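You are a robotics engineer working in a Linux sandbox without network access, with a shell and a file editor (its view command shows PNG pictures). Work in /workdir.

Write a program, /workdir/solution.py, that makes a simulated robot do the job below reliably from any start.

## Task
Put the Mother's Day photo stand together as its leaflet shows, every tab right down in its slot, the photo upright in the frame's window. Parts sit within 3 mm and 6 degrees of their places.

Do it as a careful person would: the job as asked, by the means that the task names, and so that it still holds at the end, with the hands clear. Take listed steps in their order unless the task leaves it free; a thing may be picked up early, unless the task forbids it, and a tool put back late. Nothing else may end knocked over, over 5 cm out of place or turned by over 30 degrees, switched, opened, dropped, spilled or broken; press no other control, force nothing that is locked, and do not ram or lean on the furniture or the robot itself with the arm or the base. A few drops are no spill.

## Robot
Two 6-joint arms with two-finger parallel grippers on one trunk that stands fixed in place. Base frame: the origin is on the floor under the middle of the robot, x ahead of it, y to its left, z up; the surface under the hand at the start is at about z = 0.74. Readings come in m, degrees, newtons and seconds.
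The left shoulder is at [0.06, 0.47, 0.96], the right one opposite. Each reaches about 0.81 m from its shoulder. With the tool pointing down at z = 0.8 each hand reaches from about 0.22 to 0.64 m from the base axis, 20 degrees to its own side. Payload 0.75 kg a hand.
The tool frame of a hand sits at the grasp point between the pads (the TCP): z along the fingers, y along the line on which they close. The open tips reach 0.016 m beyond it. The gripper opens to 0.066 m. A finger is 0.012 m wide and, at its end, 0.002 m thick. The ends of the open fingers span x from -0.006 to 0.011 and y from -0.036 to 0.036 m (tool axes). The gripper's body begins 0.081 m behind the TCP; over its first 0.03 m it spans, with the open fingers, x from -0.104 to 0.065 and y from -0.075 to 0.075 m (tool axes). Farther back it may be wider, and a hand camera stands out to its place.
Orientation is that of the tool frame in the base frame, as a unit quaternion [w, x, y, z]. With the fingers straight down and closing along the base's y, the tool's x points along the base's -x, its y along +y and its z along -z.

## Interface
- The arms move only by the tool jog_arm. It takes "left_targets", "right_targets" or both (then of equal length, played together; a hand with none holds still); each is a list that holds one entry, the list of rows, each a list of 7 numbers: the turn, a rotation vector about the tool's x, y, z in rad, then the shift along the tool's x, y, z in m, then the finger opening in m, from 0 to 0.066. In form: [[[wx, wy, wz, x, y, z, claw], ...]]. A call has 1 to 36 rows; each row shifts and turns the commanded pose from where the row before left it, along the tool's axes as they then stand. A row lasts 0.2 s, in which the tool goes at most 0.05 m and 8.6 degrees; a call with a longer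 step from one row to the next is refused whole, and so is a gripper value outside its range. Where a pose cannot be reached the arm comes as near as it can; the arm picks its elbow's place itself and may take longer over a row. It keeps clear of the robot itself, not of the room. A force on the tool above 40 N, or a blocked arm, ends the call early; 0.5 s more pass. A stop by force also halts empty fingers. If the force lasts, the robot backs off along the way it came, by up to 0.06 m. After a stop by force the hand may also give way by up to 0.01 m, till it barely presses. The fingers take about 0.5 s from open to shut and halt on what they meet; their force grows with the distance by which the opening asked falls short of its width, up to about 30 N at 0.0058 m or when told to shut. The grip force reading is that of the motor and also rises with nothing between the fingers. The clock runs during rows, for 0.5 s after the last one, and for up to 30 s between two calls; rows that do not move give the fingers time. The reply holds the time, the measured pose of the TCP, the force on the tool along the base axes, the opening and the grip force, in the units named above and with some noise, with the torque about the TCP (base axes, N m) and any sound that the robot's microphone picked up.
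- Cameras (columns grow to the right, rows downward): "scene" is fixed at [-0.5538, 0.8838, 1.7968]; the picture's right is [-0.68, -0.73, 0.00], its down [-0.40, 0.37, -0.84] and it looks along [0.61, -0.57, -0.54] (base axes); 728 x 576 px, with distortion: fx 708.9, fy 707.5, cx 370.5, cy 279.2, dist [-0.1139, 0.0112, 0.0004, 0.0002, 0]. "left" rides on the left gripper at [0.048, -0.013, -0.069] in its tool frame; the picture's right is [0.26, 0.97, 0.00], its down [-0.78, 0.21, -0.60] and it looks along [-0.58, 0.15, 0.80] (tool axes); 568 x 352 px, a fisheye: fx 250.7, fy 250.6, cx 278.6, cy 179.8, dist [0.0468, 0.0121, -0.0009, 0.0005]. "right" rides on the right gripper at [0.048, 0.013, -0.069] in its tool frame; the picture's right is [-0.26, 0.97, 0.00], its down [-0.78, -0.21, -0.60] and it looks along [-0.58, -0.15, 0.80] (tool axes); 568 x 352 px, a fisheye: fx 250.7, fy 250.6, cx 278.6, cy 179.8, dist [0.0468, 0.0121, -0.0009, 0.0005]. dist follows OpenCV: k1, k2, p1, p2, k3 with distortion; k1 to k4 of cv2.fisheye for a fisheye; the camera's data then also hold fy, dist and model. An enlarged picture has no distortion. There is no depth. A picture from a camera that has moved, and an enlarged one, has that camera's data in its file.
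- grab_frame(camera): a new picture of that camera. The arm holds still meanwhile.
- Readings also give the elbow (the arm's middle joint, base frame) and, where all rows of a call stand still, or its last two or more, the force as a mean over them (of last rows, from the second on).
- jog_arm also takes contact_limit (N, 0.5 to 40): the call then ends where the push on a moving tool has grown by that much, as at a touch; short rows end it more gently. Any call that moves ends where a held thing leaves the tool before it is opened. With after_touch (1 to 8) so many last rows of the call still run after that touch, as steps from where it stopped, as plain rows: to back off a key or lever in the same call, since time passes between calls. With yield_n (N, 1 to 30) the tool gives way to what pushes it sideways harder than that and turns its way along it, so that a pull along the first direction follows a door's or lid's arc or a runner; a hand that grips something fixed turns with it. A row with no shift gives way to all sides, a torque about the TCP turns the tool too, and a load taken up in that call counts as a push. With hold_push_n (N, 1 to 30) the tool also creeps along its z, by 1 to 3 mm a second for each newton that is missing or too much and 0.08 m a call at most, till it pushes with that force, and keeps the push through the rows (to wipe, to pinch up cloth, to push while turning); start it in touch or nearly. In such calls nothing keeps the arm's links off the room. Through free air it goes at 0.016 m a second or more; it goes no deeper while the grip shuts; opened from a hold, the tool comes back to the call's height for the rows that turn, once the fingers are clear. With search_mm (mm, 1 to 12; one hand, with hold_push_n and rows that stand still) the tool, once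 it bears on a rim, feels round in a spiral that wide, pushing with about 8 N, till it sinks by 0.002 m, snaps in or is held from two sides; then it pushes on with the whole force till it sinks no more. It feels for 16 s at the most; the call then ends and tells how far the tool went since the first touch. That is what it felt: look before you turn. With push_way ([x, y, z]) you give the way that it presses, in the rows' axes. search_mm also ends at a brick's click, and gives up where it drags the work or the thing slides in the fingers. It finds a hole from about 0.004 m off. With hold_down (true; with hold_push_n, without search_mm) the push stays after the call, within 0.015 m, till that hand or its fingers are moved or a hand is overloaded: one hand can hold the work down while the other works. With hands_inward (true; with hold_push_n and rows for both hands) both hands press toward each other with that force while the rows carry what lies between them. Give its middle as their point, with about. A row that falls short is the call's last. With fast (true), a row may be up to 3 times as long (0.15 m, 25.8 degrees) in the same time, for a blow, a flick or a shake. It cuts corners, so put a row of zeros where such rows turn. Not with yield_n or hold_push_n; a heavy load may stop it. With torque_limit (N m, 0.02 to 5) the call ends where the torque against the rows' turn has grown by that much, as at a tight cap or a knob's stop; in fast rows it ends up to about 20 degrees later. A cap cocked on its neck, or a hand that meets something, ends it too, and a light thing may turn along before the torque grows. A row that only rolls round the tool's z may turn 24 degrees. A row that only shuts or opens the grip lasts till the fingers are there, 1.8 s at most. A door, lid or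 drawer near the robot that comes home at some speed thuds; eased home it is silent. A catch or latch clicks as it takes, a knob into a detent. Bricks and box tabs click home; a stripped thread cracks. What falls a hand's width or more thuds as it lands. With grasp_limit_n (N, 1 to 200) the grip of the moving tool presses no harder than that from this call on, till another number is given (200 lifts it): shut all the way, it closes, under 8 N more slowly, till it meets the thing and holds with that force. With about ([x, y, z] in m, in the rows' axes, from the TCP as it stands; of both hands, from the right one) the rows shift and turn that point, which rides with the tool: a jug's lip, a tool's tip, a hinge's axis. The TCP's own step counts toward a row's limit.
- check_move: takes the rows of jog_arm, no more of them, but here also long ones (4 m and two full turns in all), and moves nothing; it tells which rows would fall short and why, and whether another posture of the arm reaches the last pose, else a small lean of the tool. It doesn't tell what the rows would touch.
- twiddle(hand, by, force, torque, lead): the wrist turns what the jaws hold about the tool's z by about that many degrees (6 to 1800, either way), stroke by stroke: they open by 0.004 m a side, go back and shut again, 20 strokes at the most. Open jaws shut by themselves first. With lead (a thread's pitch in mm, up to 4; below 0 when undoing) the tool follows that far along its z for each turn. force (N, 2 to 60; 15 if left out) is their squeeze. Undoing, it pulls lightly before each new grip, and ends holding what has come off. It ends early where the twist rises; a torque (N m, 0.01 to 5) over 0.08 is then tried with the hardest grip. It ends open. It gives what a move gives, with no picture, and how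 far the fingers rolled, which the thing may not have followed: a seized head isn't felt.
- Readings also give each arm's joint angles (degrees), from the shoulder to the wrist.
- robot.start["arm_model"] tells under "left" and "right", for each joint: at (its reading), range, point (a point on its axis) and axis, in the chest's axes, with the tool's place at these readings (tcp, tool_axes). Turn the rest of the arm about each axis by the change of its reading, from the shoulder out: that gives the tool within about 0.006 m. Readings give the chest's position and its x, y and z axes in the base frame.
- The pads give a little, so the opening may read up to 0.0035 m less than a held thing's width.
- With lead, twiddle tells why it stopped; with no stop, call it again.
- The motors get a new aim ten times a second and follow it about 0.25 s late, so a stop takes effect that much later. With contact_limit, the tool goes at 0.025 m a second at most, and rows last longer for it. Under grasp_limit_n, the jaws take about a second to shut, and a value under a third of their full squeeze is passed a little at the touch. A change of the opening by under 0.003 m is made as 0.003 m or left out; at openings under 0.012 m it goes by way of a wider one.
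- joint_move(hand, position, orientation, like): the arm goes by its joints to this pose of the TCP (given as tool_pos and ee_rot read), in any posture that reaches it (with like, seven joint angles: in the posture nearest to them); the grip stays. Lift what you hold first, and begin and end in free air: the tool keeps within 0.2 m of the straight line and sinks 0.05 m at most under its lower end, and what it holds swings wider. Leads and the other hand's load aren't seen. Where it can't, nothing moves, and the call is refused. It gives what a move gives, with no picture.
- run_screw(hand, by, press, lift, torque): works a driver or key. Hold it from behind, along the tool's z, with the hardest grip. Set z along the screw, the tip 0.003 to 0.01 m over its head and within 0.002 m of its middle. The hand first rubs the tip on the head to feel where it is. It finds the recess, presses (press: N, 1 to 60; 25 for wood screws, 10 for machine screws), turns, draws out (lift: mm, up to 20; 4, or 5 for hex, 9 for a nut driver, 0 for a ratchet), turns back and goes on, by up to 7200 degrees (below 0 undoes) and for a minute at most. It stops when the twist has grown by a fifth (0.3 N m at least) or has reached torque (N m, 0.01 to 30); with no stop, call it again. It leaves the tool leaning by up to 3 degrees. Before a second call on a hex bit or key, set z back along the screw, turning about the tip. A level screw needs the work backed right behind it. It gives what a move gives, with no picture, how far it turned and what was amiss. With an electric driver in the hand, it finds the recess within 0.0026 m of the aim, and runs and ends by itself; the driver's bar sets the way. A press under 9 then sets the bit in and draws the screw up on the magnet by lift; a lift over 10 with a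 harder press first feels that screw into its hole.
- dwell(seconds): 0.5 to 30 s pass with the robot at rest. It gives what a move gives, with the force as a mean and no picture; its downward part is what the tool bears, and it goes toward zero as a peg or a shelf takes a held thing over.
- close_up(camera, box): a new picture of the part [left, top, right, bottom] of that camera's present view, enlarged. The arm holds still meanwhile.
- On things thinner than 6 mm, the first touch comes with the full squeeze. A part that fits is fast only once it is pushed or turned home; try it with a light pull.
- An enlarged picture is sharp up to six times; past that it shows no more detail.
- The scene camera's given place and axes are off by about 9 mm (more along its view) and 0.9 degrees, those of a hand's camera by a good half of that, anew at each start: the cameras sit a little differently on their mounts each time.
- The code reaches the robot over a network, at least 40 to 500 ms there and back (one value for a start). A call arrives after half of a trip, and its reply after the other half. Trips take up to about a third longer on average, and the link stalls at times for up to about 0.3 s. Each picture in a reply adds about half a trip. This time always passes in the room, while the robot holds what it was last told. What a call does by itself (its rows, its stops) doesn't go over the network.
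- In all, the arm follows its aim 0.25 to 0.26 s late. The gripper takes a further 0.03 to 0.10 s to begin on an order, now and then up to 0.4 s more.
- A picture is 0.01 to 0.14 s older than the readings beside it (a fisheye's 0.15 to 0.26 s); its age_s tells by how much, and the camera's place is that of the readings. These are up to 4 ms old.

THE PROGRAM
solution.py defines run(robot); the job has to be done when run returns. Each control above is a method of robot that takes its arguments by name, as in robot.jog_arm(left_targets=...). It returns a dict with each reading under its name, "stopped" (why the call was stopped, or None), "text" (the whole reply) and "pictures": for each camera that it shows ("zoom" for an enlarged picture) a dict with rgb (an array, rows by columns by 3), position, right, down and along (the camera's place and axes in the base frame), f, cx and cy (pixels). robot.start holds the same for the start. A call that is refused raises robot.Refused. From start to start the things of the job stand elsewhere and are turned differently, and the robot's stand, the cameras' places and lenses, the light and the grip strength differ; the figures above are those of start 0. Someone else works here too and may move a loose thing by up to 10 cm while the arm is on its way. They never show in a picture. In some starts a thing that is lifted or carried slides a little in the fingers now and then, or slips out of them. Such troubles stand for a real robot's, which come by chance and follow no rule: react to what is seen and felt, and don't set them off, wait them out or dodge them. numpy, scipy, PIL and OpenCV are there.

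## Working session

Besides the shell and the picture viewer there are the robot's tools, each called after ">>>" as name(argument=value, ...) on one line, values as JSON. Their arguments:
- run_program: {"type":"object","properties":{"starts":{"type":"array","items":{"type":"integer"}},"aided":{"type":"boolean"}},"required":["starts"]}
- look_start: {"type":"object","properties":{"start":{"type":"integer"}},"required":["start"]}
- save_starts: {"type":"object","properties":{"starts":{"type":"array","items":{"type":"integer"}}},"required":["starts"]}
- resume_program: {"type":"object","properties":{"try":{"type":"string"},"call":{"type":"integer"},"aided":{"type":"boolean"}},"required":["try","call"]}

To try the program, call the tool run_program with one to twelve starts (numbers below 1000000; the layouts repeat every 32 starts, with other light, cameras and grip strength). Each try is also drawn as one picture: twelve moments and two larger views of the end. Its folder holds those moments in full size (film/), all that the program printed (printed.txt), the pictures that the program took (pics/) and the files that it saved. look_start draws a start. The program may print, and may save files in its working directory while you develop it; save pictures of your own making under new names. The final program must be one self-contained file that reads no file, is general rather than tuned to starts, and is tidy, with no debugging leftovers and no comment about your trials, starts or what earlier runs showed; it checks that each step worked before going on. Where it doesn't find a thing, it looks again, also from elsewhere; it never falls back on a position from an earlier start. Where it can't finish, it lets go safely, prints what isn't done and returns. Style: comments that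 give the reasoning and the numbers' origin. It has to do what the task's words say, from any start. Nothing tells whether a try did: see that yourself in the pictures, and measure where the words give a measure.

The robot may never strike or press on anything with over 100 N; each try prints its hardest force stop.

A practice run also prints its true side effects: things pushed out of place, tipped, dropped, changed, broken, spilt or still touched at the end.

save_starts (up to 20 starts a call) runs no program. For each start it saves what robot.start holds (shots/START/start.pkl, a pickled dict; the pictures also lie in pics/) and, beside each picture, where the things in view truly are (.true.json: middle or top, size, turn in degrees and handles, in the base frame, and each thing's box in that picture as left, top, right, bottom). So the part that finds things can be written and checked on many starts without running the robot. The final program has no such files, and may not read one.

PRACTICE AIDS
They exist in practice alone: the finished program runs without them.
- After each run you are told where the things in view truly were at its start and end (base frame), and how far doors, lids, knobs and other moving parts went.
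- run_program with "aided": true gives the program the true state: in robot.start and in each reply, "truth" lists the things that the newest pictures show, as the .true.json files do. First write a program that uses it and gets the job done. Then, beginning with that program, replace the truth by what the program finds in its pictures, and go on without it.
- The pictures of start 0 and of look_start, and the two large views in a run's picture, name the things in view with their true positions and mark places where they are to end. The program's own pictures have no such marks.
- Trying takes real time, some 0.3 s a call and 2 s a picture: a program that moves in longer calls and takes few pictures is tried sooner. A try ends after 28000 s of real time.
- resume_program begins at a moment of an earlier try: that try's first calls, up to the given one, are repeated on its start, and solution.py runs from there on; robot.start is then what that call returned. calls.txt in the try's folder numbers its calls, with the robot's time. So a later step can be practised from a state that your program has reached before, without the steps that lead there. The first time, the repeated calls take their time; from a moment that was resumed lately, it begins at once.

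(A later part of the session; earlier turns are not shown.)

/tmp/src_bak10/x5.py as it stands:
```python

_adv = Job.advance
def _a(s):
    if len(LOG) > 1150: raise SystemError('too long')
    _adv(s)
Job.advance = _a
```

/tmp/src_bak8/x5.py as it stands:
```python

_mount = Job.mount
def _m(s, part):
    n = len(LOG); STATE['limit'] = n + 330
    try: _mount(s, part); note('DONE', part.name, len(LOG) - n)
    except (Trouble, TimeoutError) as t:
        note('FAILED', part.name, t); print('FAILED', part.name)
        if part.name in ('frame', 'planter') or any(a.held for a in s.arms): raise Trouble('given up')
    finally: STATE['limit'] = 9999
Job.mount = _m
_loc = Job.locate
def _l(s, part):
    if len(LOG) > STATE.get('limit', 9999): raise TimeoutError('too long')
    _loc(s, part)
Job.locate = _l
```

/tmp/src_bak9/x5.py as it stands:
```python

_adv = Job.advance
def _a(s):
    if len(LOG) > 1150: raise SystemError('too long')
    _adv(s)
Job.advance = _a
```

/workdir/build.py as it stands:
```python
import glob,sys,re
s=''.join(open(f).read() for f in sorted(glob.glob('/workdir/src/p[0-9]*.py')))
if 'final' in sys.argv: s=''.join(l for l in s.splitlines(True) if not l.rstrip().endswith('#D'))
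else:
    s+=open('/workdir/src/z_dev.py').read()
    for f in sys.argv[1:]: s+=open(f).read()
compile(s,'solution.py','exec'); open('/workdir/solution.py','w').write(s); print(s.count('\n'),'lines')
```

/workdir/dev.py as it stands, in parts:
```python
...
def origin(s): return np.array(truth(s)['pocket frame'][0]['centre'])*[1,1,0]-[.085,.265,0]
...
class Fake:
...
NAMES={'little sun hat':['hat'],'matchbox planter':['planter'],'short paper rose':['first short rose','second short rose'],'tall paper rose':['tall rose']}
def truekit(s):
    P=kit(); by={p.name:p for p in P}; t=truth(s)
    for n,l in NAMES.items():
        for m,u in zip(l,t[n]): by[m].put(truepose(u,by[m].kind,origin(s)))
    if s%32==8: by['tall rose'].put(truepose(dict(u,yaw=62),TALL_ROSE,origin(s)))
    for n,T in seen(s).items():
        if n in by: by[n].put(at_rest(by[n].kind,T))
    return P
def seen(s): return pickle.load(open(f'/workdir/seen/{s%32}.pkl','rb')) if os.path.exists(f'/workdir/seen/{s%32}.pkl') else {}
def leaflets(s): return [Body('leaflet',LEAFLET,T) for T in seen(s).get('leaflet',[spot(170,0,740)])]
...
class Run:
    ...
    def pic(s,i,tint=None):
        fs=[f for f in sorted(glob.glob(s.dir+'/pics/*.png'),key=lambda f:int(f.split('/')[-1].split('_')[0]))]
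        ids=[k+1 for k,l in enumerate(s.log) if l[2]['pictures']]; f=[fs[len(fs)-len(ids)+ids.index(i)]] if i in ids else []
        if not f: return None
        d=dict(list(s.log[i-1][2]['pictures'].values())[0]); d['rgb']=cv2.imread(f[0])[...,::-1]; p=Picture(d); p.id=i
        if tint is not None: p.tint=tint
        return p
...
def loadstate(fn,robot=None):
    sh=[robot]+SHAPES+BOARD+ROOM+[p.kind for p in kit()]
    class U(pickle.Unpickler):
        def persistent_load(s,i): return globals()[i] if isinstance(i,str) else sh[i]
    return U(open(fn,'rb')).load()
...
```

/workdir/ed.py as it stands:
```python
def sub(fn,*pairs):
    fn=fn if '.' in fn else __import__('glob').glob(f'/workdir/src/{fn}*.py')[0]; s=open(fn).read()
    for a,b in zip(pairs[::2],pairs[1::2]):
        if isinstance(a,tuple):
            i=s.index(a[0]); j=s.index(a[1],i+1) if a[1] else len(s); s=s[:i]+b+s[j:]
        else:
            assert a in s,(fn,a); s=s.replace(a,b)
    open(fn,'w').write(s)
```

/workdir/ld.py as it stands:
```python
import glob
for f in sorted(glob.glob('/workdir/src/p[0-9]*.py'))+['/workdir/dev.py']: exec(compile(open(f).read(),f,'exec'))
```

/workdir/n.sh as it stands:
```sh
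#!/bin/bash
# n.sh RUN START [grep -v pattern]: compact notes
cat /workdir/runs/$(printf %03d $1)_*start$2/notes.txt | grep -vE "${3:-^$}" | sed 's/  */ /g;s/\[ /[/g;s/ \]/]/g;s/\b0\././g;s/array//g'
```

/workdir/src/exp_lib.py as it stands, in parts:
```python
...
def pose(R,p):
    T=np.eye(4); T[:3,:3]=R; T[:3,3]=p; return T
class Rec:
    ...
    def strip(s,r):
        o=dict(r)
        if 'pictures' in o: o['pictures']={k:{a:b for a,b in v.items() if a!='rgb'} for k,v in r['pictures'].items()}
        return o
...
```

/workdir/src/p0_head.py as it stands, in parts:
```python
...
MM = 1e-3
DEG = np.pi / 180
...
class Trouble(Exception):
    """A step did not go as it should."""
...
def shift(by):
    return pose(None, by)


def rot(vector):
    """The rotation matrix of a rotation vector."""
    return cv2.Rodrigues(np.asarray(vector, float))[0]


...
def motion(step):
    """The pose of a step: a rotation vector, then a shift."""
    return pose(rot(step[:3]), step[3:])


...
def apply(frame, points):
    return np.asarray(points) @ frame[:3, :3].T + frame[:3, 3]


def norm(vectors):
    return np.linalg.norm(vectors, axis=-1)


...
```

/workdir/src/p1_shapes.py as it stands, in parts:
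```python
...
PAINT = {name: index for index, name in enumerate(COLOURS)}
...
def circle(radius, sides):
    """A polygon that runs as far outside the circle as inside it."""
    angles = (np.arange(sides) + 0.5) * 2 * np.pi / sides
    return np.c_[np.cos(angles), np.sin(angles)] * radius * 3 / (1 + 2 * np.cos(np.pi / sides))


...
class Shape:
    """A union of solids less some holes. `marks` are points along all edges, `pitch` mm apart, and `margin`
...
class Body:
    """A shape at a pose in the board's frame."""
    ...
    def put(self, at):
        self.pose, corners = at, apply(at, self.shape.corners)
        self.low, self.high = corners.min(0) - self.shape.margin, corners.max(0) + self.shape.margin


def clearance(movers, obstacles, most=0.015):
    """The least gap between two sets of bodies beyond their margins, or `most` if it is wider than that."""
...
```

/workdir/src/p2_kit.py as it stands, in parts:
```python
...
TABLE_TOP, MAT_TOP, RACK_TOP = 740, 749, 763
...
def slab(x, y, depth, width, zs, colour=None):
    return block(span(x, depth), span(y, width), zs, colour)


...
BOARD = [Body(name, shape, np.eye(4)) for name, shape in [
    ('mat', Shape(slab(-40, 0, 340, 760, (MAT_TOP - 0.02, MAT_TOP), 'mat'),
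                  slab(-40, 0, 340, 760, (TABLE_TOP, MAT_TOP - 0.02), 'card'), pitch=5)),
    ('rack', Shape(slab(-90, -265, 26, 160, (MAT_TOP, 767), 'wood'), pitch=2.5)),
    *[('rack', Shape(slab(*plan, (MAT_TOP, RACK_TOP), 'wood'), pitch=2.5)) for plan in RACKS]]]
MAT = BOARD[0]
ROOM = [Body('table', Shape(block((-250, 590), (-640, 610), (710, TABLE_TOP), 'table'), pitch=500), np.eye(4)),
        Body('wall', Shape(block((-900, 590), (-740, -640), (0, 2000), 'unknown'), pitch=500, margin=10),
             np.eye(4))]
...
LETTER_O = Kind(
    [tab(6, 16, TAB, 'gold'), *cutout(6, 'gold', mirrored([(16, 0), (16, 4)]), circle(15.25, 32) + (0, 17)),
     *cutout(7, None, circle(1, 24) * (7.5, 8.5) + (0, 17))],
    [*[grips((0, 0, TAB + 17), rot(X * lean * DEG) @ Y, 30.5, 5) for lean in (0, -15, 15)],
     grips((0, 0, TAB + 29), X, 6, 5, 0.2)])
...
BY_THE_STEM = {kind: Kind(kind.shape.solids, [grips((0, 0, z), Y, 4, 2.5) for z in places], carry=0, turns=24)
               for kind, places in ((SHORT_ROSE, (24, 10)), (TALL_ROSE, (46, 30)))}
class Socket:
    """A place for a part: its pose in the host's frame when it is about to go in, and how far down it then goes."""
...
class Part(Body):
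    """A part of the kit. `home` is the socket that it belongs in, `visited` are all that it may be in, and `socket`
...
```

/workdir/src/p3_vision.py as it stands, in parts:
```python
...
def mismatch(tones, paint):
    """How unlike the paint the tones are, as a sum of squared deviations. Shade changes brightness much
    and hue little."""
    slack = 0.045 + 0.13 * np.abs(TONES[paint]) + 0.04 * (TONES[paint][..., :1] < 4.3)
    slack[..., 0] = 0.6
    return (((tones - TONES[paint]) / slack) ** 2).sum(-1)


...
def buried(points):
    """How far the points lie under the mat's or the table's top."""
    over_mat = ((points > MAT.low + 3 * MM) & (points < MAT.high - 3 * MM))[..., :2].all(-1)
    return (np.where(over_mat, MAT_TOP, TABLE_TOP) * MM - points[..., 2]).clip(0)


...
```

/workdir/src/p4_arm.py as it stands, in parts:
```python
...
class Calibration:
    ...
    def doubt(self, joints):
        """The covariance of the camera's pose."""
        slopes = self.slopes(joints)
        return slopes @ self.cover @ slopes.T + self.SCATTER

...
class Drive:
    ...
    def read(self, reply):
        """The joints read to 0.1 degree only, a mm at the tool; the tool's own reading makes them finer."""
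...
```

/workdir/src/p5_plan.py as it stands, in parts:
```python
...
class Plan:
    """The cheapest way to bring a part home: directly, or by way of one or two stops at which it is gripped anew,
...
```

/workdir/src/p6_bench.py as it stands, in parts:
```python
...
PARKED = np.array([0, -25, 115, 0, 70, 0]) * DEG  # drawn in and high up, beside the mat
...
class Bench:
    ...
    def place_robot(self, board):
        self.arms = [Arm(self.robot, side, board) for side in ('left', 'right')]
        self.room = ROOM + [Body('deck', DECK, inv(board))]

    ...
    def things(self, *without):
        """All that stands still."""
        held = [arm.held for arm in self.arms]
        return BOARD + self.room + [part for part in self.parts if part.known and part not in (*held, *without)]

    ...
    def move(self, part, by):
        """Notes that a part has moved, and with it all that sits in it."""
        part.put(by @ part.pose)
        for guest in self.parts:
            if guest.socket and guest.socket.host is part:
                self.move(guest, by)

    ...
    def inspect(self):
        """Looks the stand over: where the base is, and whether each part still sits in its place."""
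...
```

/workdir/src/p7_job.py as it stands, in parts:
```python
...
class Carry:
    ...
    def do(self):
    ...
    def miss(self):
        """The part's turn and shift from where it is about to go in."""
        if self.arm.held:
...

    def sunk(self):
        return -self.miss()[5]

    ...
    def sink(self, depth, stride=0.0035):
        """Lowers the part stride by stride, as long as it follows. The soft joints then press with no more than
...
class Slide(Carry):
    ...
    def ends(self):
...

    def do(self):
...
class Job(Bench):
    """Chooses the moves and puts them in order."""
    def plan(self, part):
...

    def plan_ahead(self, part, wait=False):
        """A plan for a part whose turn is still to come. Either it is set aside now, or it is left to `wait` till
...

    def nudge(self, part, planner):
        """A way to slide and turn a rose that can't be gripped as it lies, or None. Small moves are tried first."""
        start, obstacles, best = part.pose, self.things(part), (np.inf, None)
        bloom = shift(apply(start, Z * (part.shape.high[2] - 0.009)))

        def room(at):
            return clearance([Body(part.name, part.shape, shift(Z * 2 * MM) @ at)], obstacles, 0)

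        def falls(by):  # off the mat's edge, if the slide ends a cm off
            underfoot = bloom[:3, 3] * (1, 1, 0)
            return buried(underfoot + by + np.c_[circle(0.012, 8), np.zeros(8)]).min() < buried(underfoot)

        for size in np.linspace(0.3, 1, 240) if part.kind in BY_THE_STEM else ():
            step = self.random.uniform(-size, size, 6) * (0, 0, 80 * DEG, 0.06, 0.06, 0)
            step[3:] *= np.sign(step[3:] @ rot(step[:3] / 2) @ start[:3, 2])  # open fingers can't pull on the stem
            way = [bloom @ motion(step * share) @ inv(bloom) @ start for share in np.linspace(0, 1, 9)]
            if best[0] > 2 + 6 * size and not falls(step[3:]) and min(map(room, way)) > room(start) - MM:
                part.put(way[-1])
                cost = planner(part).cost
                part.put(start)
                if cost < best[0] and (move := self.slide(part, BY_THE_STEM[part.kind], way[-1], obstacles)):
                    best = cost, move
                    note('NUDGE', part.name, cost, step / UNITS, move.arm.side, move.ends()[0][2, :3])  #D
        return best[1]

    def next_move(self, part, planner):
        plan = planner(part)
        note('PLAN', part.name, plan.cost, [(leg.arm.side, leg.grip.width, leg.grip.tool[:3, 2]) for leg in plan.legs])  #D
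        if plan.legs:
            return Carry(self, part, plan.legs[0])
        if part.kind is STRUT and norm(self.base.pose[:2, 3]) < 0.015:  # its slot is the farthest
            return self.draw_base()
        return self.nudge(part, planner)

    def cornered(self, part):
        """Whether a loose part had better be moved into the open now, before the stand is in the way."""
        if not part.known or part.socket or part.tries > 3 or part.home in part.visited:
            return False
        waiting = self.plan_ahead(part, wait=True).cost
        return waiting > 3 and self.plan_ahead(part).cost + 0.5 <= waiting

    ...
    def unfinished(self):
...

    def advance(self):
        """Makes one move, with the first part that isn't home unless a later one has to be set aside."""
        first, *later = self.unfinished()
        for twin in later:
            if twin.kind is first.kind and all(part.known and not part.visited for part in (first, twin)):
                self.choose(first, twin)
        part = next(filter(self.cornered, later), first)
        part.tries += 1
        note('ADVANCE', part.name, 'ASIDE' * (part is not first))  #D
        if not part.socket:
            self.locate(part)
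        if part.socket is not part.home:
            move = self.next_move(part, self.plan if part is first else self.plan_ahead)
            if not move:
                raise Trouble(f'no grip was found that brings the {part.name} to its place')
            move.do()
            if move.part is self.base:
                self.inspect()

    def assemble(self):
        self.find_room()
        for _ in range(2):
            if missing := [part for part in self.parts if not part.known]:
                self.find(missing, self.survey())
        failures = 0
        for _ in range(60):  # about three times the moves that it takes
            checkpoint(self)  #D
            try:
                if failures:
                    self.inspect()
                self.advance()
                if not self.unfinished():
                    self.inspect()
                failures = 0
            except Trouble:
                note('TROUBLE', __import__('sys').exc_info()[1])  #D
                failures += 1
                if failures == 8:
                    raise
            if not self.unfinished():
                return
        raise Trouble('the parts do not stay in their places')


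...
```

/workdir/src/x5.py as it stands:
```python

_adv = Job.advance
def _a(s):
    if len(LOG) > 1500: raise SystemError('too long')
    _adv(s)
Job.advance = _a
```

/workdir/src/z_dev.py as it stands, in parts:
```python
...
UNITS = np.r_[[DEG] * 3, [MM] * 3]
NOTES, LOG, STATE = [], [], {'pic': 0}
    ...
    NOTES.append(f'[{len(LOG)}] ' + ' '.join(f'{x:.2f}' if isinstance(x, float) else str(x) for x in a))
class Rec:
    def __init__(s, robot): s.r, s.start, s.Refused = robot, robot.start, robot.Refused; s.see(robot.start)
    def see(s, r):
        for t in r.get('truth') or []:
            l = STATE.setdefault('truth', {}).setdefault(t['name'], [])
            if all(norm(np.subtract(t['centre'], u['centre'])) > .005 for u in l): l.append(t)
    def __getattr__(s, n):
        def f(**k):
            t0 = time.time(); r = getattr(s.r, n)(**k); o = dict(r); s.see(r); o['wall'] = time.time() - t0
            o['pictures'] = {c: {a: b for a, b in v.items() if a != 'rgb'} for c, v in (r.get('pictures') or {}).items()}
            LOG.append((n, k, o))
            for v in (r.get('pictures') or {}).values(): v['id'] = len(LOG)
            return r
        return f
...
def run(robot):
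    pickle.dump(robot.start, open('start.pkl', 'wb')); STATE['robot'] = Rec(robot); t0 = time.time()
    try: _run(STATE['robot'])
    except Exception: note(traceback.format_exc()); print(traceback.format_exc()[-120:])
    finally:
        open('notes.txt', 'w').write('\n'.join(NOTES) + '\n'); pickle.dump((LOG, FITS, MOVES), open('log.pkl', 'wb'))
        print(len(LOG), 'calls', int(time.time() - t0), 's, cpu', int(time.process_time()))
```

```bash
cd /workdir && cat > st3.py <<'E'
import glob,re,sys,numpy as np
np.set_printoptions(precision=1,suppress=True,linewidth=170)
num=lambda s:np.array(re.findall(r'-?\d+\.?\d*',s),float)
good={}; bad={}
for f in [f for r in sys.argv[1:] for f in glob.glob(f'runs/{int(r):03d}_*/notes.txt')]:
    L=[l.split(' ',1)[1].strip() for l in open(f) if l.startswith('[') and 'fit' not in l and 'views' not in l]; seq=None
    for i,l in enumerate(L):
        if l.startswith('ADVANCE'): name=l[8:].replace('ASIDE','').strip().split()[-1]
        if l.startswith('near'): seq=[num(l.split('peck')[1])[3:6]]
        elif l.startswith(('sink','rub')) and seq: seq.append(num(l)[3:6])
        elif l.startswith('IN ') and seq:
            ok=L[i+1].startswith('seen True True') or name=='photo'; s=np.array(seq)
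            if ok: good.setdefault(name,[]).append((np.hypot(*s[0,:2]),np.hypot(*s[:-1,:2].T).max() if len(s)>1 else 0,np.hypot(*s[:,:2].T).max(),-s[0,2]))
            else: print('unverified',f[5:17],name,s[[0,-1]].ravel(),L[i+1][:60])
            seq=None
for n,g in good.items(): g=np.array(g); print(n,len(g),'peck',np.sort(g[:,0])[-3:],'before last',np.sort(g[:,1])[-3:],'all',np.sort(g[:,2])[-3:],'sunk',np.sort(g[:,3])[:3])
E
python3 st3.py 30 31; for s in 15 1 6; do ./n.sh 31 $s 'fit|views|pick|shut|checkpoint|sighting' | grep -E 'SWIVEL|room|IN |BACK|TROUBLE|INSPECT' | awk '{if($2=="room") printf "r%s/%s ",$3,$5; else if($2=="SWIVEL") printf "SW%s ",$3; else print}' | cut -c1-700; done
```

```text
unverified 030_start16/ M [ -0.5   0.5  -2.7  -0.4   0.3 -12.5] seen False True [  0.07   0.16   0.33   0.17  -0.06 -13.13]
unverified 030_start5/n M [ -0.1   0.3  -1.4  -0.   -0.4 -13.2] seen True False [  0.   0.   0.   0.   0. -13.]
unverified 030_start23/ M [  0.2  -0.1  -1.5   2.    1.2 -12.6] seen True False [  0.   0.   0.  -0.   0. -13.]
unverified 030_start9/n crest [ -0.6  -1.   -4.    0.3  -1.3 -10.9] seen True False [  0.   0.   0.  -0.   0. -11.]
unverified 030_start27/ form [ -0.4  -0.4  -2.5   0.1   0.  -13.3] seen True False [  0.   0.   0.   0.   0. -13.]
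unverified 031_start29/ O [  3.9   0.3  -2.   18.5   1.6 -13.3] seen True False [  0.   0.   0.   0.   0. -13.]
strut 12 peck [1.1 1.4 1.4] before last [1.4 1.4 2.8] all [2.1 2.1 3.9] sunk [0.9 1.3 1.8]
frame 16 peck [1.4 1.6 2. ] before last [2.  2.  2.5] all [2.3 2.9 2.9] sunk [0.6 0.7 0.8]
photo 12 peck [1.  1.4 1.6] before last [2.3 2.7 3.4] all [3.2 4.5 4.9] sunk [0.6 0.6 0.9]
crest 11 peck [1.  1.  1.5] before last [1.7 2.2 3.4] all [3.1 4.1 4.5] sunk [0.5 1.3 1.4]
form 11 peck [0.9 1.  1.7] before last [1.3 1.5 1.7] all [1.7 2.1 2.6] sunk [1.3 1.5 1.7]
hat 12 peck [1.  1.1 1.2] before last [1.3 1.8 2.2] all [1.8 2.  2.2] sunk [2.  2.4 2.5]
O 16 peck [0.7 1.3 1.3] before last [1.3 1.3 1.8] all [1.6 2.7 3.3] sunk [1.5 1.6 1.9]
M 39 peck [1.1 1.2 1.6] before last [1.8 2.  4.1] all [2.4 2.9 5.9] sunk [0.5 1.  1.1]
planter 12 peck [0.6 0.7 0.8] before last [1.1 1.4 1.7] all [1.5 2.1 3.2] sunk [1.5 1.8 2.1]
rose 34 peck [1.7 1.9 2.2] before last [2.3 2.4 3.8] all [2.4 2.4 3.8] sunk [1.  1.4 1.5]
r15.00/.13 r15.00/.01 [91] IN frame 2
r15.00/-.95 r15.00/-.97 r14.95/-1.28 r14.52/-1.38 r14.52/-1.5 r12.80/-2.09 r13.31/-1.77 r11.78/-2.47 r12.29/-2.12 r11.63/-2.44 r10.05/-3.16 [228] IN letter O 11
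r11.06/-.57 r5.84/-.84 r13.75/-1.69 r13.58/-1.85 r14.55/-2.14 r15.00/-2.69 r15.00/-2.64 [324] IN left letter M 7
r13.65/-1.57 [361] IN left letter M 1
r1.54/-.15 r2.23/-.27 r2.57/-.47 r2.68/-.57 r2.75/-.87 r.67/-1.23 r1.20/-1.44 r1.45/-1.51 [463] IN right letter M 8
[485] INSPECT []
r15.00/.03 r15.00/-.19 r15.00/-.21 r15.00/-.21 [108] IN frame 4
r13.88/-1.97 [156] IN letter O 1
r10.50/-.27 [191] IN left letter M 1
r10.00/-.83 r11.03/-1.24 [237] IN left letter M 2
r.94/-.87 r1.47/-.9 r.83/-.87 r2.49/-.88 [298] IN right letter M 4
[319] INSPECT []
r15.00/-.28 [72] IN frame 1
r15.00/.07 r15.00/.46 r15.00/.23 r15.00/.34 r15.00/.31 r15.00/.57 r15.00/.61 r15.00/.43 r15.00/.47 r15.00/.79 r15.00/.95 r15.00/.91 [240] BACK OUT the letter O is not seen as it should sit over its place
r15.00/1.01 [257] IN letter O 1
[266] TROUBLE the letter O is not seen as it should sit over its place
[278] INSPECT []
r12.64/-1.26 r11.40/-.99 r13.02/-1.91 r14.17/-2.22 r15.00/-2.83 r15.00/-3.16 r15.00/-3.23 r13.39/-3.66 r14.81/-3.64 r15.00/-3.82 [384] IN letter O 10
r9.09/1.14 [419] IN left letter M 1
r15.00/-3.28 [457] IN left letter M 1
r3.69/-.67 r3.30/-.8 r3.28/-.83 r3.40/-.72 r3.55/-1.03 r3.85/-1.13 r3.63/-1.25 [550] IN right letter M 7
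[571] INSPECT []
```

```bash
cd /workdir && python3 - <<'E'
from ed import sub
sub('p3', "            score *= np.where(paint > 0, 1 / (1 + (mismatch(side, paint) / 10) ** 2), 0.8)\n",
"""            allowed = np.where(paint == PAINT['gold'], 50, 10)  # gold mirrors what is round it
            score *= np.where(paint > 0, 1 / (1 + (mismatch(side, paint) / allowed) ** 2), 0.8)
""")
sub('p7', """np.array([2, 0.7, 2]))
""", """np.array([2, 0.7, 2]))
            roll = arm.hold[:3, 0] * 5 * DEG * (self.kind is LETTER_O)  # but a ring rolls between them
            doubt[:3, :3] += np.outer(roll, roll)
""",
"    def views(self):", """    def astray(self):
        return norm(self.miss()[3:5])

    def views(self):""",
"""self.sunk() > 0.5 * MM and self.sink(0.004)
        if inside and self.kind.round:
""", """self.sunk() > 0.5 * MM and self.astray() < 3 * MM and self.sink(0.004)
        if inside and (self.kind.round or self.astray() > 2 * MM):
""",
"if norm(self.miss()[3:5]) < 0.03 and", "if self.astray() < 0.03 and")
E
cat > h8.py <<'E'
exec(open('ld.py').read())
import sys
def note(*a): print(*a)
st,name=int(sys.argv[1]),sys.argv[2]
J=Job(Fake(st)); J.place_robot(shift(origin(st))); J.room+=leaflets(st)
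for a in J.arms: a.true.cover=a.true.cover*1e-4; a.drive.joints=PARKED
for p,t in zip(J.parts,truekit(st)): p.put(t.pose); p.known=True
p=[p for p in J.parts if p.name==name][0]
print(p.pose[:3,3]/MM,apply(p.pose,Z*p.shape.high[2])/MM,[ (b.name,b.pose[:3,3]/MM) for b in J.room if b.name=='leaflet'],[(q.name,q.pose[:3,3]/MM,apply(q.pose,Z*q.shape.high[2])/MM) for q in J.parts[11:13]])
print(J.plan_ahead(p).cost,J.plan_ahead(p,wait=True).cost)
E
OMP_NUM_THREADS=1 python3 h8.py 15 'tall rose'; ./n.sh 30 15 | grep -E 'NUDGE|ADVANCE tall|PLAN tall' | cut -c1-200
```

```text
[ 156.24 -188.57  741.49] [ 121.76 -253.43  750.51] [('leaflet', array([170.,   0., 740.]))] [('first short rose', array([ 105.5 , -100.5 ,  756.19]), array([  76.5 , -143.5 ,  759.81])), ('second short rose', array([ 153.24, -286.32,  741.6 ]), array([ 112.76, -309.68,  764.4 ]))]
inf inf
[56] ADVANCE tall rose ASIDE
[66] PLAN tall rose inf []
[75] ADVANCE tall rose ASIDE
[85] PLAN tall rose inf []
[95] ADVANCE tall rose ASIDE
[106] PLAN tall rose inf []
[115] ADVANCE tall rose ASIDE
[126] PLAN tall rose inf []
[965] ADVANCE tall rose 
[977] PLAN tall rose inf []
[987] ADVANCE tall rose 
[996] PLAN tall rose inf []
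[1005] ADVANCE tall rose 
[1014] PLAN tall rose inf []
[1023] ADVANCE tall rose 
[1032] PLAN tall rose inf []
[1043] ADVANCE tall rose 
[1054] PLAN tall rose inf []
[1054] NUDGE tall rose 4.64 [-. . 17.91 7.75 1.3 -.] right [. .26 -.97]
[1068] ADVANCE tall rose 
[1079] PLAN tall rose 9.47 [('right', .018000000000000002, ([.92, . , .38])), ('right', .018000000000000002, ([-.61, . , -.79]))]
[1098] ADVANCE tall rose 
[1107] PLAN tall rose .36 [('right', .018000000000000002, ([-.61, . , -.79]))]
```

```bash
cd /workdir && ls seen; cat > h9.py <<'E'
"""stores the loose parts' poses as first found in a run, for the mock"""
exec(open('ld.py').read())
import sys
for d in [d for r in sys.argv[1:] for d in glob.glob(f'runs/{int(r):03d}_*')]:
    st=int(d.split('start')[1])%32; fs=sorted((int(f.split('state')[1][:-4]),f) for f in glob.glob(d+'/state*.pkl'))
    if not fs: continue
    J=loadstate(fs[0][1]); old={p.name:p for p in truekit(st)}; S=seen(st)
    for p in J.parts:
        if p.name in sum(NAMES.values(),[]) and p.known:
            S[p.name]=p.pose; dd=min(norm(apply(o.pose,Z*.05*p.kind.round)-apply(p.pose,Z*.05*p.kind.round)) for o in old.values() if o.kind is p.kind)
            if dd>.01: print(st,p.name,round(dd*1000),p.pose[:3,3]/MM,apply(p.pose,Z*p.shape.high[2])/MM)
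    S['leaflet']=[b.pose for b in J.room if b.name=='leaflet']; pickle.dump(S,open(f'seen/{st}.pkl','wb'))
E
OMP_NUM_THREADS=1 python3 h9.py 30 31
```

```text
0.pkl
13.pkl
14.pkl
16.pkl
2.pkl
20.pkl
23.pkl
24.pkl
25.pkl
28.pkl
3.pkl
4.pkl
6.pkl
7.pkl
9.pkl
15 tall rose 25 [ 137.73 -257.66  741.8 ] [ 140.93 -184.29  750.92]
```

```bash
cd /workdir && cat >> h8.py <<'E'
C={'plan':0,'fin':0,'slide':0}; pa=J.plan_ahead; sl=J.slide
def planner(p):
    r=pa(p); C['plan']+=1; C['fin']+=np.isfinite(r.cost); return r
def slide(*a):
    r=sl(*a); C['slide']+=bool(r); return r
J.slide=slide
for i in range(3):
    t=time.time(); m=J.nudge(p,planner); print(bool(m),C,round(time.time()-t))
E
OMP_NUM_THREADS=1 python3 h8.py 15 'tall rose'
```

```text
[ 137.82 -257.53  741.75] [ 140.83 -184.23  751.41] [('leaflet', array([183.11,  71.63, 740.  ]))] [('first short rose', array([ 104.98, -100.85,  755.83]), array([  76.34, -144.14,  758.86])), ('second short rose', array([ 153.56, -286.73,  740.97]), array([ 112.81, -309.41,  763.97]))]
inf inf
False {'plan': 84, 'fin': np.int64(0), 'slide': 0} 25
False {'plan': 165, 'fin': np.int64(0), 'slide': 0} 24
False {'plan': 251, 'fin': np.int64(0), 'slide': 0} 26
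```

```bash
cd /workdir && python3 - <<'E'
s=open('h8.py').read()
s=s.replace("print(p.pose[:3,3]/MM,apply","for q in J.parts[1:int(sys.argv[3])]: q.put(q.home.seat); q.socket=q.home\n0 and print(p.pose[:3,3]/MM,apply").replace("pa=J.plan_ahead","pa=J.plan if J.unfinished()[0] is p else J.plan_ahead")
open('h8.py','w').write(s)
E
export OMP_NUM_THREADS=1; python3 h8.py 15 'tall rose' 13 > /tmp/a & python3 h8.py 15 'tall rose' 6; wait; cat /tmp/a
```

```text
inf inf
False {'plan': 84, 'fin': np.int64(67), 'slide': 0} 86
False {'plan': 165, 'fin': np.int64(136), 'slide': 0} 86
False {'plan': 251, 'fin': np.int64(205), 'slide': 0} 89
inf inf
False {'plan': 84, 'fin': np.int64(67), 'slide': 0} 58
False {'plan': 165, 'fin': np.int64(136), 'slide': 0} 53
False {'plan': 251, 'fin': np.int64(206), 'slide': 0} 52
```

```bash
cd /workdir && head -n -7 h8.py > h10.py && cat >> h10.py <<'E'
ob=J.things(p); pl=Plan(Part(p.name,BY_THE_STEM[p.kind],Socket(MAT,p.pose),Socket(MAT,p.pose)),[],J.arms,ob); print(pl.cost); why(pl,0,14)
print('bloom'); why(J.plan(p),0,8)
E
OMP_NUM_THREADS=1 python3 h10.py 15 'tall rose' 13
```

```text
inf inf
inf
  r g37 w4 z[ 0.27  0.24 -0.93] x[0.01 0.97 0.25] c1.5 -1.6 finger/mat
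  r g38 w4 z[ 0.27  0.37 -0.89] x[-0.03  0.93  0.37] c1.5 -1.4 finger/mat
  r g11 w4 z[ 0.27  0.24 -0.93] x[-0.01 -0.97 -0.25] c1.5 -1.6 finger/mat
  r g10 w4 z[ 0.27  0.37 -0.89] x[ 0.03 -0.93 -0.37] c1.5 -1.4 finger/mat
  r g39 w4 z[ 0.26  0.49 -0.83] x[-0.06  0.87  0.49] c1.6 -1.4 finger/mat
  r g9 w4 z[ 0.26  0.49 -0.83] x[ 0.06 -0.87 -0.49] c1.6 -1.4 finger/mat
  r g36 w4 z[ 0.26  0.12 -0.96] x[0.04 0.99 0.13] c1.6 -1.0 finger/mat
  r g12 w4 z[ 0.26  0.12 -0.96] x[-0.04 -0.99 -0.13] c1.6 -1.0 finger/mat
  r g83 w4 z[ 0.26 -0.01 -0.97] x[0.07 1.   0.  ] c1.6 -2.2 finger/mat
  r g61 w4 z[ 0.26 -0.01 -0.97] x[-0.07 -1.   -0.  ] c1.7 -2.2 finger/mat
  r g35 w4 z[ 0.26 -0.01 -0.97] x[0.07 1.   0.  ] c1.9 -0.8 finger/mat
  r g13 w4 z[ 0.26 -0.01 -0.97] x[-0.07 -1.   -0.  ] c2.0 -0.8 finger/mat
  r g88 w4 z[ 0.02  0.61 -0.79] x[0.03 0.79 0.61] c2.2 -1.9 finger/mat
  r g56 w4 z[ 0.02  0.61 -0.79] x[-0.03 -0.79 -0.61] c2.2 -1.9 finger/mat
bloom
  r g38 w18 z[ 0.27  0.37 -0.89] x[-0.03  0.93  0.37] c1.6 -4.9 finger/mat
  r g10 w18 z[ 0.27  0.37 -0.89] x[ 0.03 -0.93 -0.37] c1.6 -4.9 finger/mat
  r g37 w18 z[ 0.27  0.24 -0.93] x[0.01 0.97 0.25] c1.6 -4.6 finger/mat
  r g39 w18 z[ 0.26  0.49 -0.83] x[-0.06  0.87  0.49] c1.6 -4.8 finger/mat
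  r g9 w18 z[ 0.26  0.49 -0.83] x[ 0.06 -0.87 -0.49] c1.6 -4.8 finger/mat
  r g11 w18 z[ 0.27  0.24 -0.93] x[-0.01 -0.97 -0.25] c1.6 -4.6 finger/mat
  r g8 w18 z[ 0.25  0.6  -0.76] x[ 0.1  -0.8  -0.59] c1.7 -5.0 finger/mat
  r g40 w18 z[ 0.25  0.6  -0.76] x[-0.1   0.8   0.59] c1.7 -5.0 finger/mat
```

```bash
cd /workdir && python3 - <<'E'
from ed import sub
sub('p2', "MAT = BOARD[0]\n", """MAT = BOARD[0]
TRIMMED_MAT = Body('mat', Shape(slab(-40, 0, 335, 755, (TABLE_TOP, MAT_TOP), 'mat'), pitch=500), np.eye(4))
""")
sub('p7', ("    def nudge(self", "    def next_move"), '''    def nudge(self, part, planner):
        """A way to slide and turn a rose that can't be gripped as it lies, or None. Small moves are tried first."""
        start, kind, best = part.pose, BY_THE_STEM.get(part.kind), (np.inf, None)
        bloom = apply(start, Z * (part.shape.high[2] - 0.009))
        # A finger may graze the mat's edge; that only leads it toward the stem.
        obstacles = [TRIMMED_MAT if body is MAT else body for body in self.things(part)]
        if not (kind and self.slide(part, kind, start, obstacles)):
            return None

        def room(at):
            return clearance([Body(part.name, part.shape, shift(Z * 2 * MM) @ at)], self.things(part), 0)

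        def falls(by):  # off the mat's edge, if the slide ends a cm off
            underfoot = bloom * (1, 1, 0)
            return buried(underfoot + by + np.c_[circle(0.012, 8), np.zeros(8)]).min() < buried(underfoot)

        for size in np.linspace(0.3, 1, 240):
            step = self.random.uniform(-size, size, 6) * (0, 0, 80 * DEG, 0.06, 0.06, 0)
            step[3:] *= np.sign(step[3:] @ rot(step[:3] / 2) @ start[:3, 2])  # open fingers can't pull on the stem
            way = [shift(bloom) @ motion(step * share) @ shift(-bloom) @ start for share in np.linspace(0, 1, 9)]
            if best[0] > 2 + 6 * size and not falls(step[3:]) and min(map(room, way)) > room(start) - MM:
                part.put(way[-1])
                cost = planner(part).cost
                part.put(start)
                if cost < best[0] and (move := self.slide(part, kind, way[-1], obstacles)):
                    best = cost, move
                    note('NUDGE', part.name, cost, step / UNITS, move.arm.side, move.ends()[0][2, :3])  #D
        return best[1]

''',
"part.tries > 3", "part.tries > 5",
("            if not move:\n", "    def assemble"), """            if move:
                move.do()
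                if move.part is self.base:
                    self.inspect()
            elif part is first:
                raise Trouble(f'no grip was found that brings the {part.name} to its place')
            else:
                part.tries += 2  # it may be easier to get at once the racks are empty

""")
E
export OMP_NUM_THREADS=1; python3 h8.py 15 'tall rose' 13 > /tmp/a & python3 mock.py 15; wait; cat /tmp/a
```

```text
15 651 55s ok 
inf inf
NUDGE tall rose 5.576767539402224 [ 0.    0.    2.11 15.82 11.48 -0.  ] right [ 0.25  0.26 -0.93]
NUDGE tall rose 4.989079386852696 [ -0.     0.   -20.07  15.32  -0.55   0.  ] right [ 0.25  0.26 -0.93]
NUDGE tall rose 4.946405055474027 [ -0.     0.   -26.77  23.09   9.8    0.  ] right [ 0.25  0.26 -0.93]
True {'plan': 21, 'fin': np.int64(15), 'slide': 4} 13
NUDGE tall rose 5.524374548063049 [  0.    -0.   -14.68  17.11   2.71  -0.  ] right [ 0.25  0.26 -0.93]
NUDGE tall rose 5.482845095074963 [-0.   -0.   -9.22 15.89  3.79 -0.  ] right [ 0.25  0.26 -0.93]
NUDGE tall rose 5.467173248505979 [-0.    0.    9.8  16.58 10.38 -0.  ] right [ 0.25  0.26 -0.93]
NUDGE tall rose 4.372044156434476 [-0.    0.   10.03  6.93  8.53  0.  ] right [ 0.13  0.26 -0.96]
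True {'plan': 35, 'fin': np.int64(26), 'slide': 9} 10
NUDGE tall rose 6.7276550362961 [ 0.   -0.   17.59  9.15 11.57 -0.  ] right [ 0.13  0.26 -0.96]
NUDGE tall rose 5.725453967518039 [-0.    0.   -8.46 11.65  4.12 -0.  ] right [ 0.25  0.26 -0.93]
NUDGE tall rose 5.56853700965955 [-0.    0.   -1.55 13.95  8.54  0.  ] right [ 0.25  0.26 -0.93]
NUDGE tall rose 5.556461998518962 [-0.   -0.   -6.04 18.44 10.23 -0.  ] right [ 0.25  0.26 -0.93]
NUDGE tall rose 5.100726040918092 [ -0.    -0.   -24.44  23.62  16.19  -0.  ] right [ 0.25  0.26 -0.93]
NUDGE tall rose 4.183967768675585 [-0.    0.    1.02 10.22  4.44  0.  ] right [ 0.13  0.26 -0.96]
True {'plan': 63, 'fin': np.int64(45), 'slide': 16} 21
```

```bash
cd /workdir && python3 - <<'E'
from ed import sub
sub('src/z_dev.py', "for v in (r.get('pictures') or {}).values(): v['id'] = len(LOG)",
 "for v in (r.get('pictures') or {}).values(): v['id'] = len(LOG); JPG[len(LOG)] = cv2.imencode('.jpg', np.uint8(v['rgb']), [1, 92])[1]",
 "class Rec:", "JPG = {}\nclass Rec:",
 "        print(len(LOG), 'calls'", """        odd = [int(n[1:n.index(']')]) for n in NOTES if any(w in n for w in ('TROUBLE', 'BACK OUT', 'False', "INSPECT ['", 'SWIVEL'))]
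        pickle.dump(dict([(i, j) for i, j in JPG.items() if any(-16 < i - k < 14 for k in odd)][:200]), open('odd.pkl', 'wb'))
        print(len(LOG), 'calls'""")
sub('dev.py', "f=[fs[len(fs)-len(ids)+ids.index(i)]] if i in ids else []\n        if not f: return None",
 "f=[fs[len(fs)-len(ids)+ids.index(i)]] if i in ids and len(fs)>=len(ids) else []\n        if not f: s.odd=getattr(s,'odd',None) or pickle.load(open(s.dir+'/odd.pkl','rb'))\n        if not f and i not in s.odd: return None",
 "d['rgb']=cv2.imread(f[0])[...,::-1]; p=Picture", "d['rgb']=cv2.imread(f[0])[...,::-1] if f else cv2.imdecode(s.odd[i],1); p=Picture")
E
export OMP_NUM_THREADS=1; python3 mock.py $(seq 0 2 22) > /tmp/m1 2>&1 & python3 mock.py $(seq 1 2 21) > /tmp/m2 2>&1; wait; cat /tmp/m1 /tmp/m2 | tr '\n' ';'
```

```text
Still running in the background as job /tmp/bash_jobs.1000/a8837231030e (pid 1807).
```

```bash
cd /workdir && cat /tmp/bash_jobs.1000/a8837231030e/stdout; export OMP_NUM_THREADS=1; python3 mock.py 24 26 28 30 23 > /tmp/m1 2>&1 & python3 mock.py 25 27 29 31 > /tmp/m2 2>&1; wait; cat /tmp/m1 /tmp/m2 | tr '\n' ';'; python3 build.py src/x5.py
```

```text
0 626 68s ok ;2 602 57s ok ;4 658 53s ok ;6 600 58s ok ;8 591 44s ok ;10 599 52s ok ;12 561 63s ok ;14 570 40s ok ;16 682 80s ok {'the right arm has no free way': 1};18 632 73s ok ;20 568 37s ok ;22 586 62s ok ;1 594 44s ok ;3 600 43s ok ;5 657 76s ok ;7 562 40s ok ;9 655 72s ok ;11 629 45s ok ;13 659 51s ok ;15 651 54s ok ;17 567 37s ok ;19 587 44s ok ;21 619 43s ok ;24 594 45s ok ;26 598 43s ok ;28 589 53s ok ;30 564 40s ok ;23 660 86s ok ;25 593 44s ok ;27 662 85s ok ;29 688 53s ok ;31 657 71s ok ;2194 lines
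```

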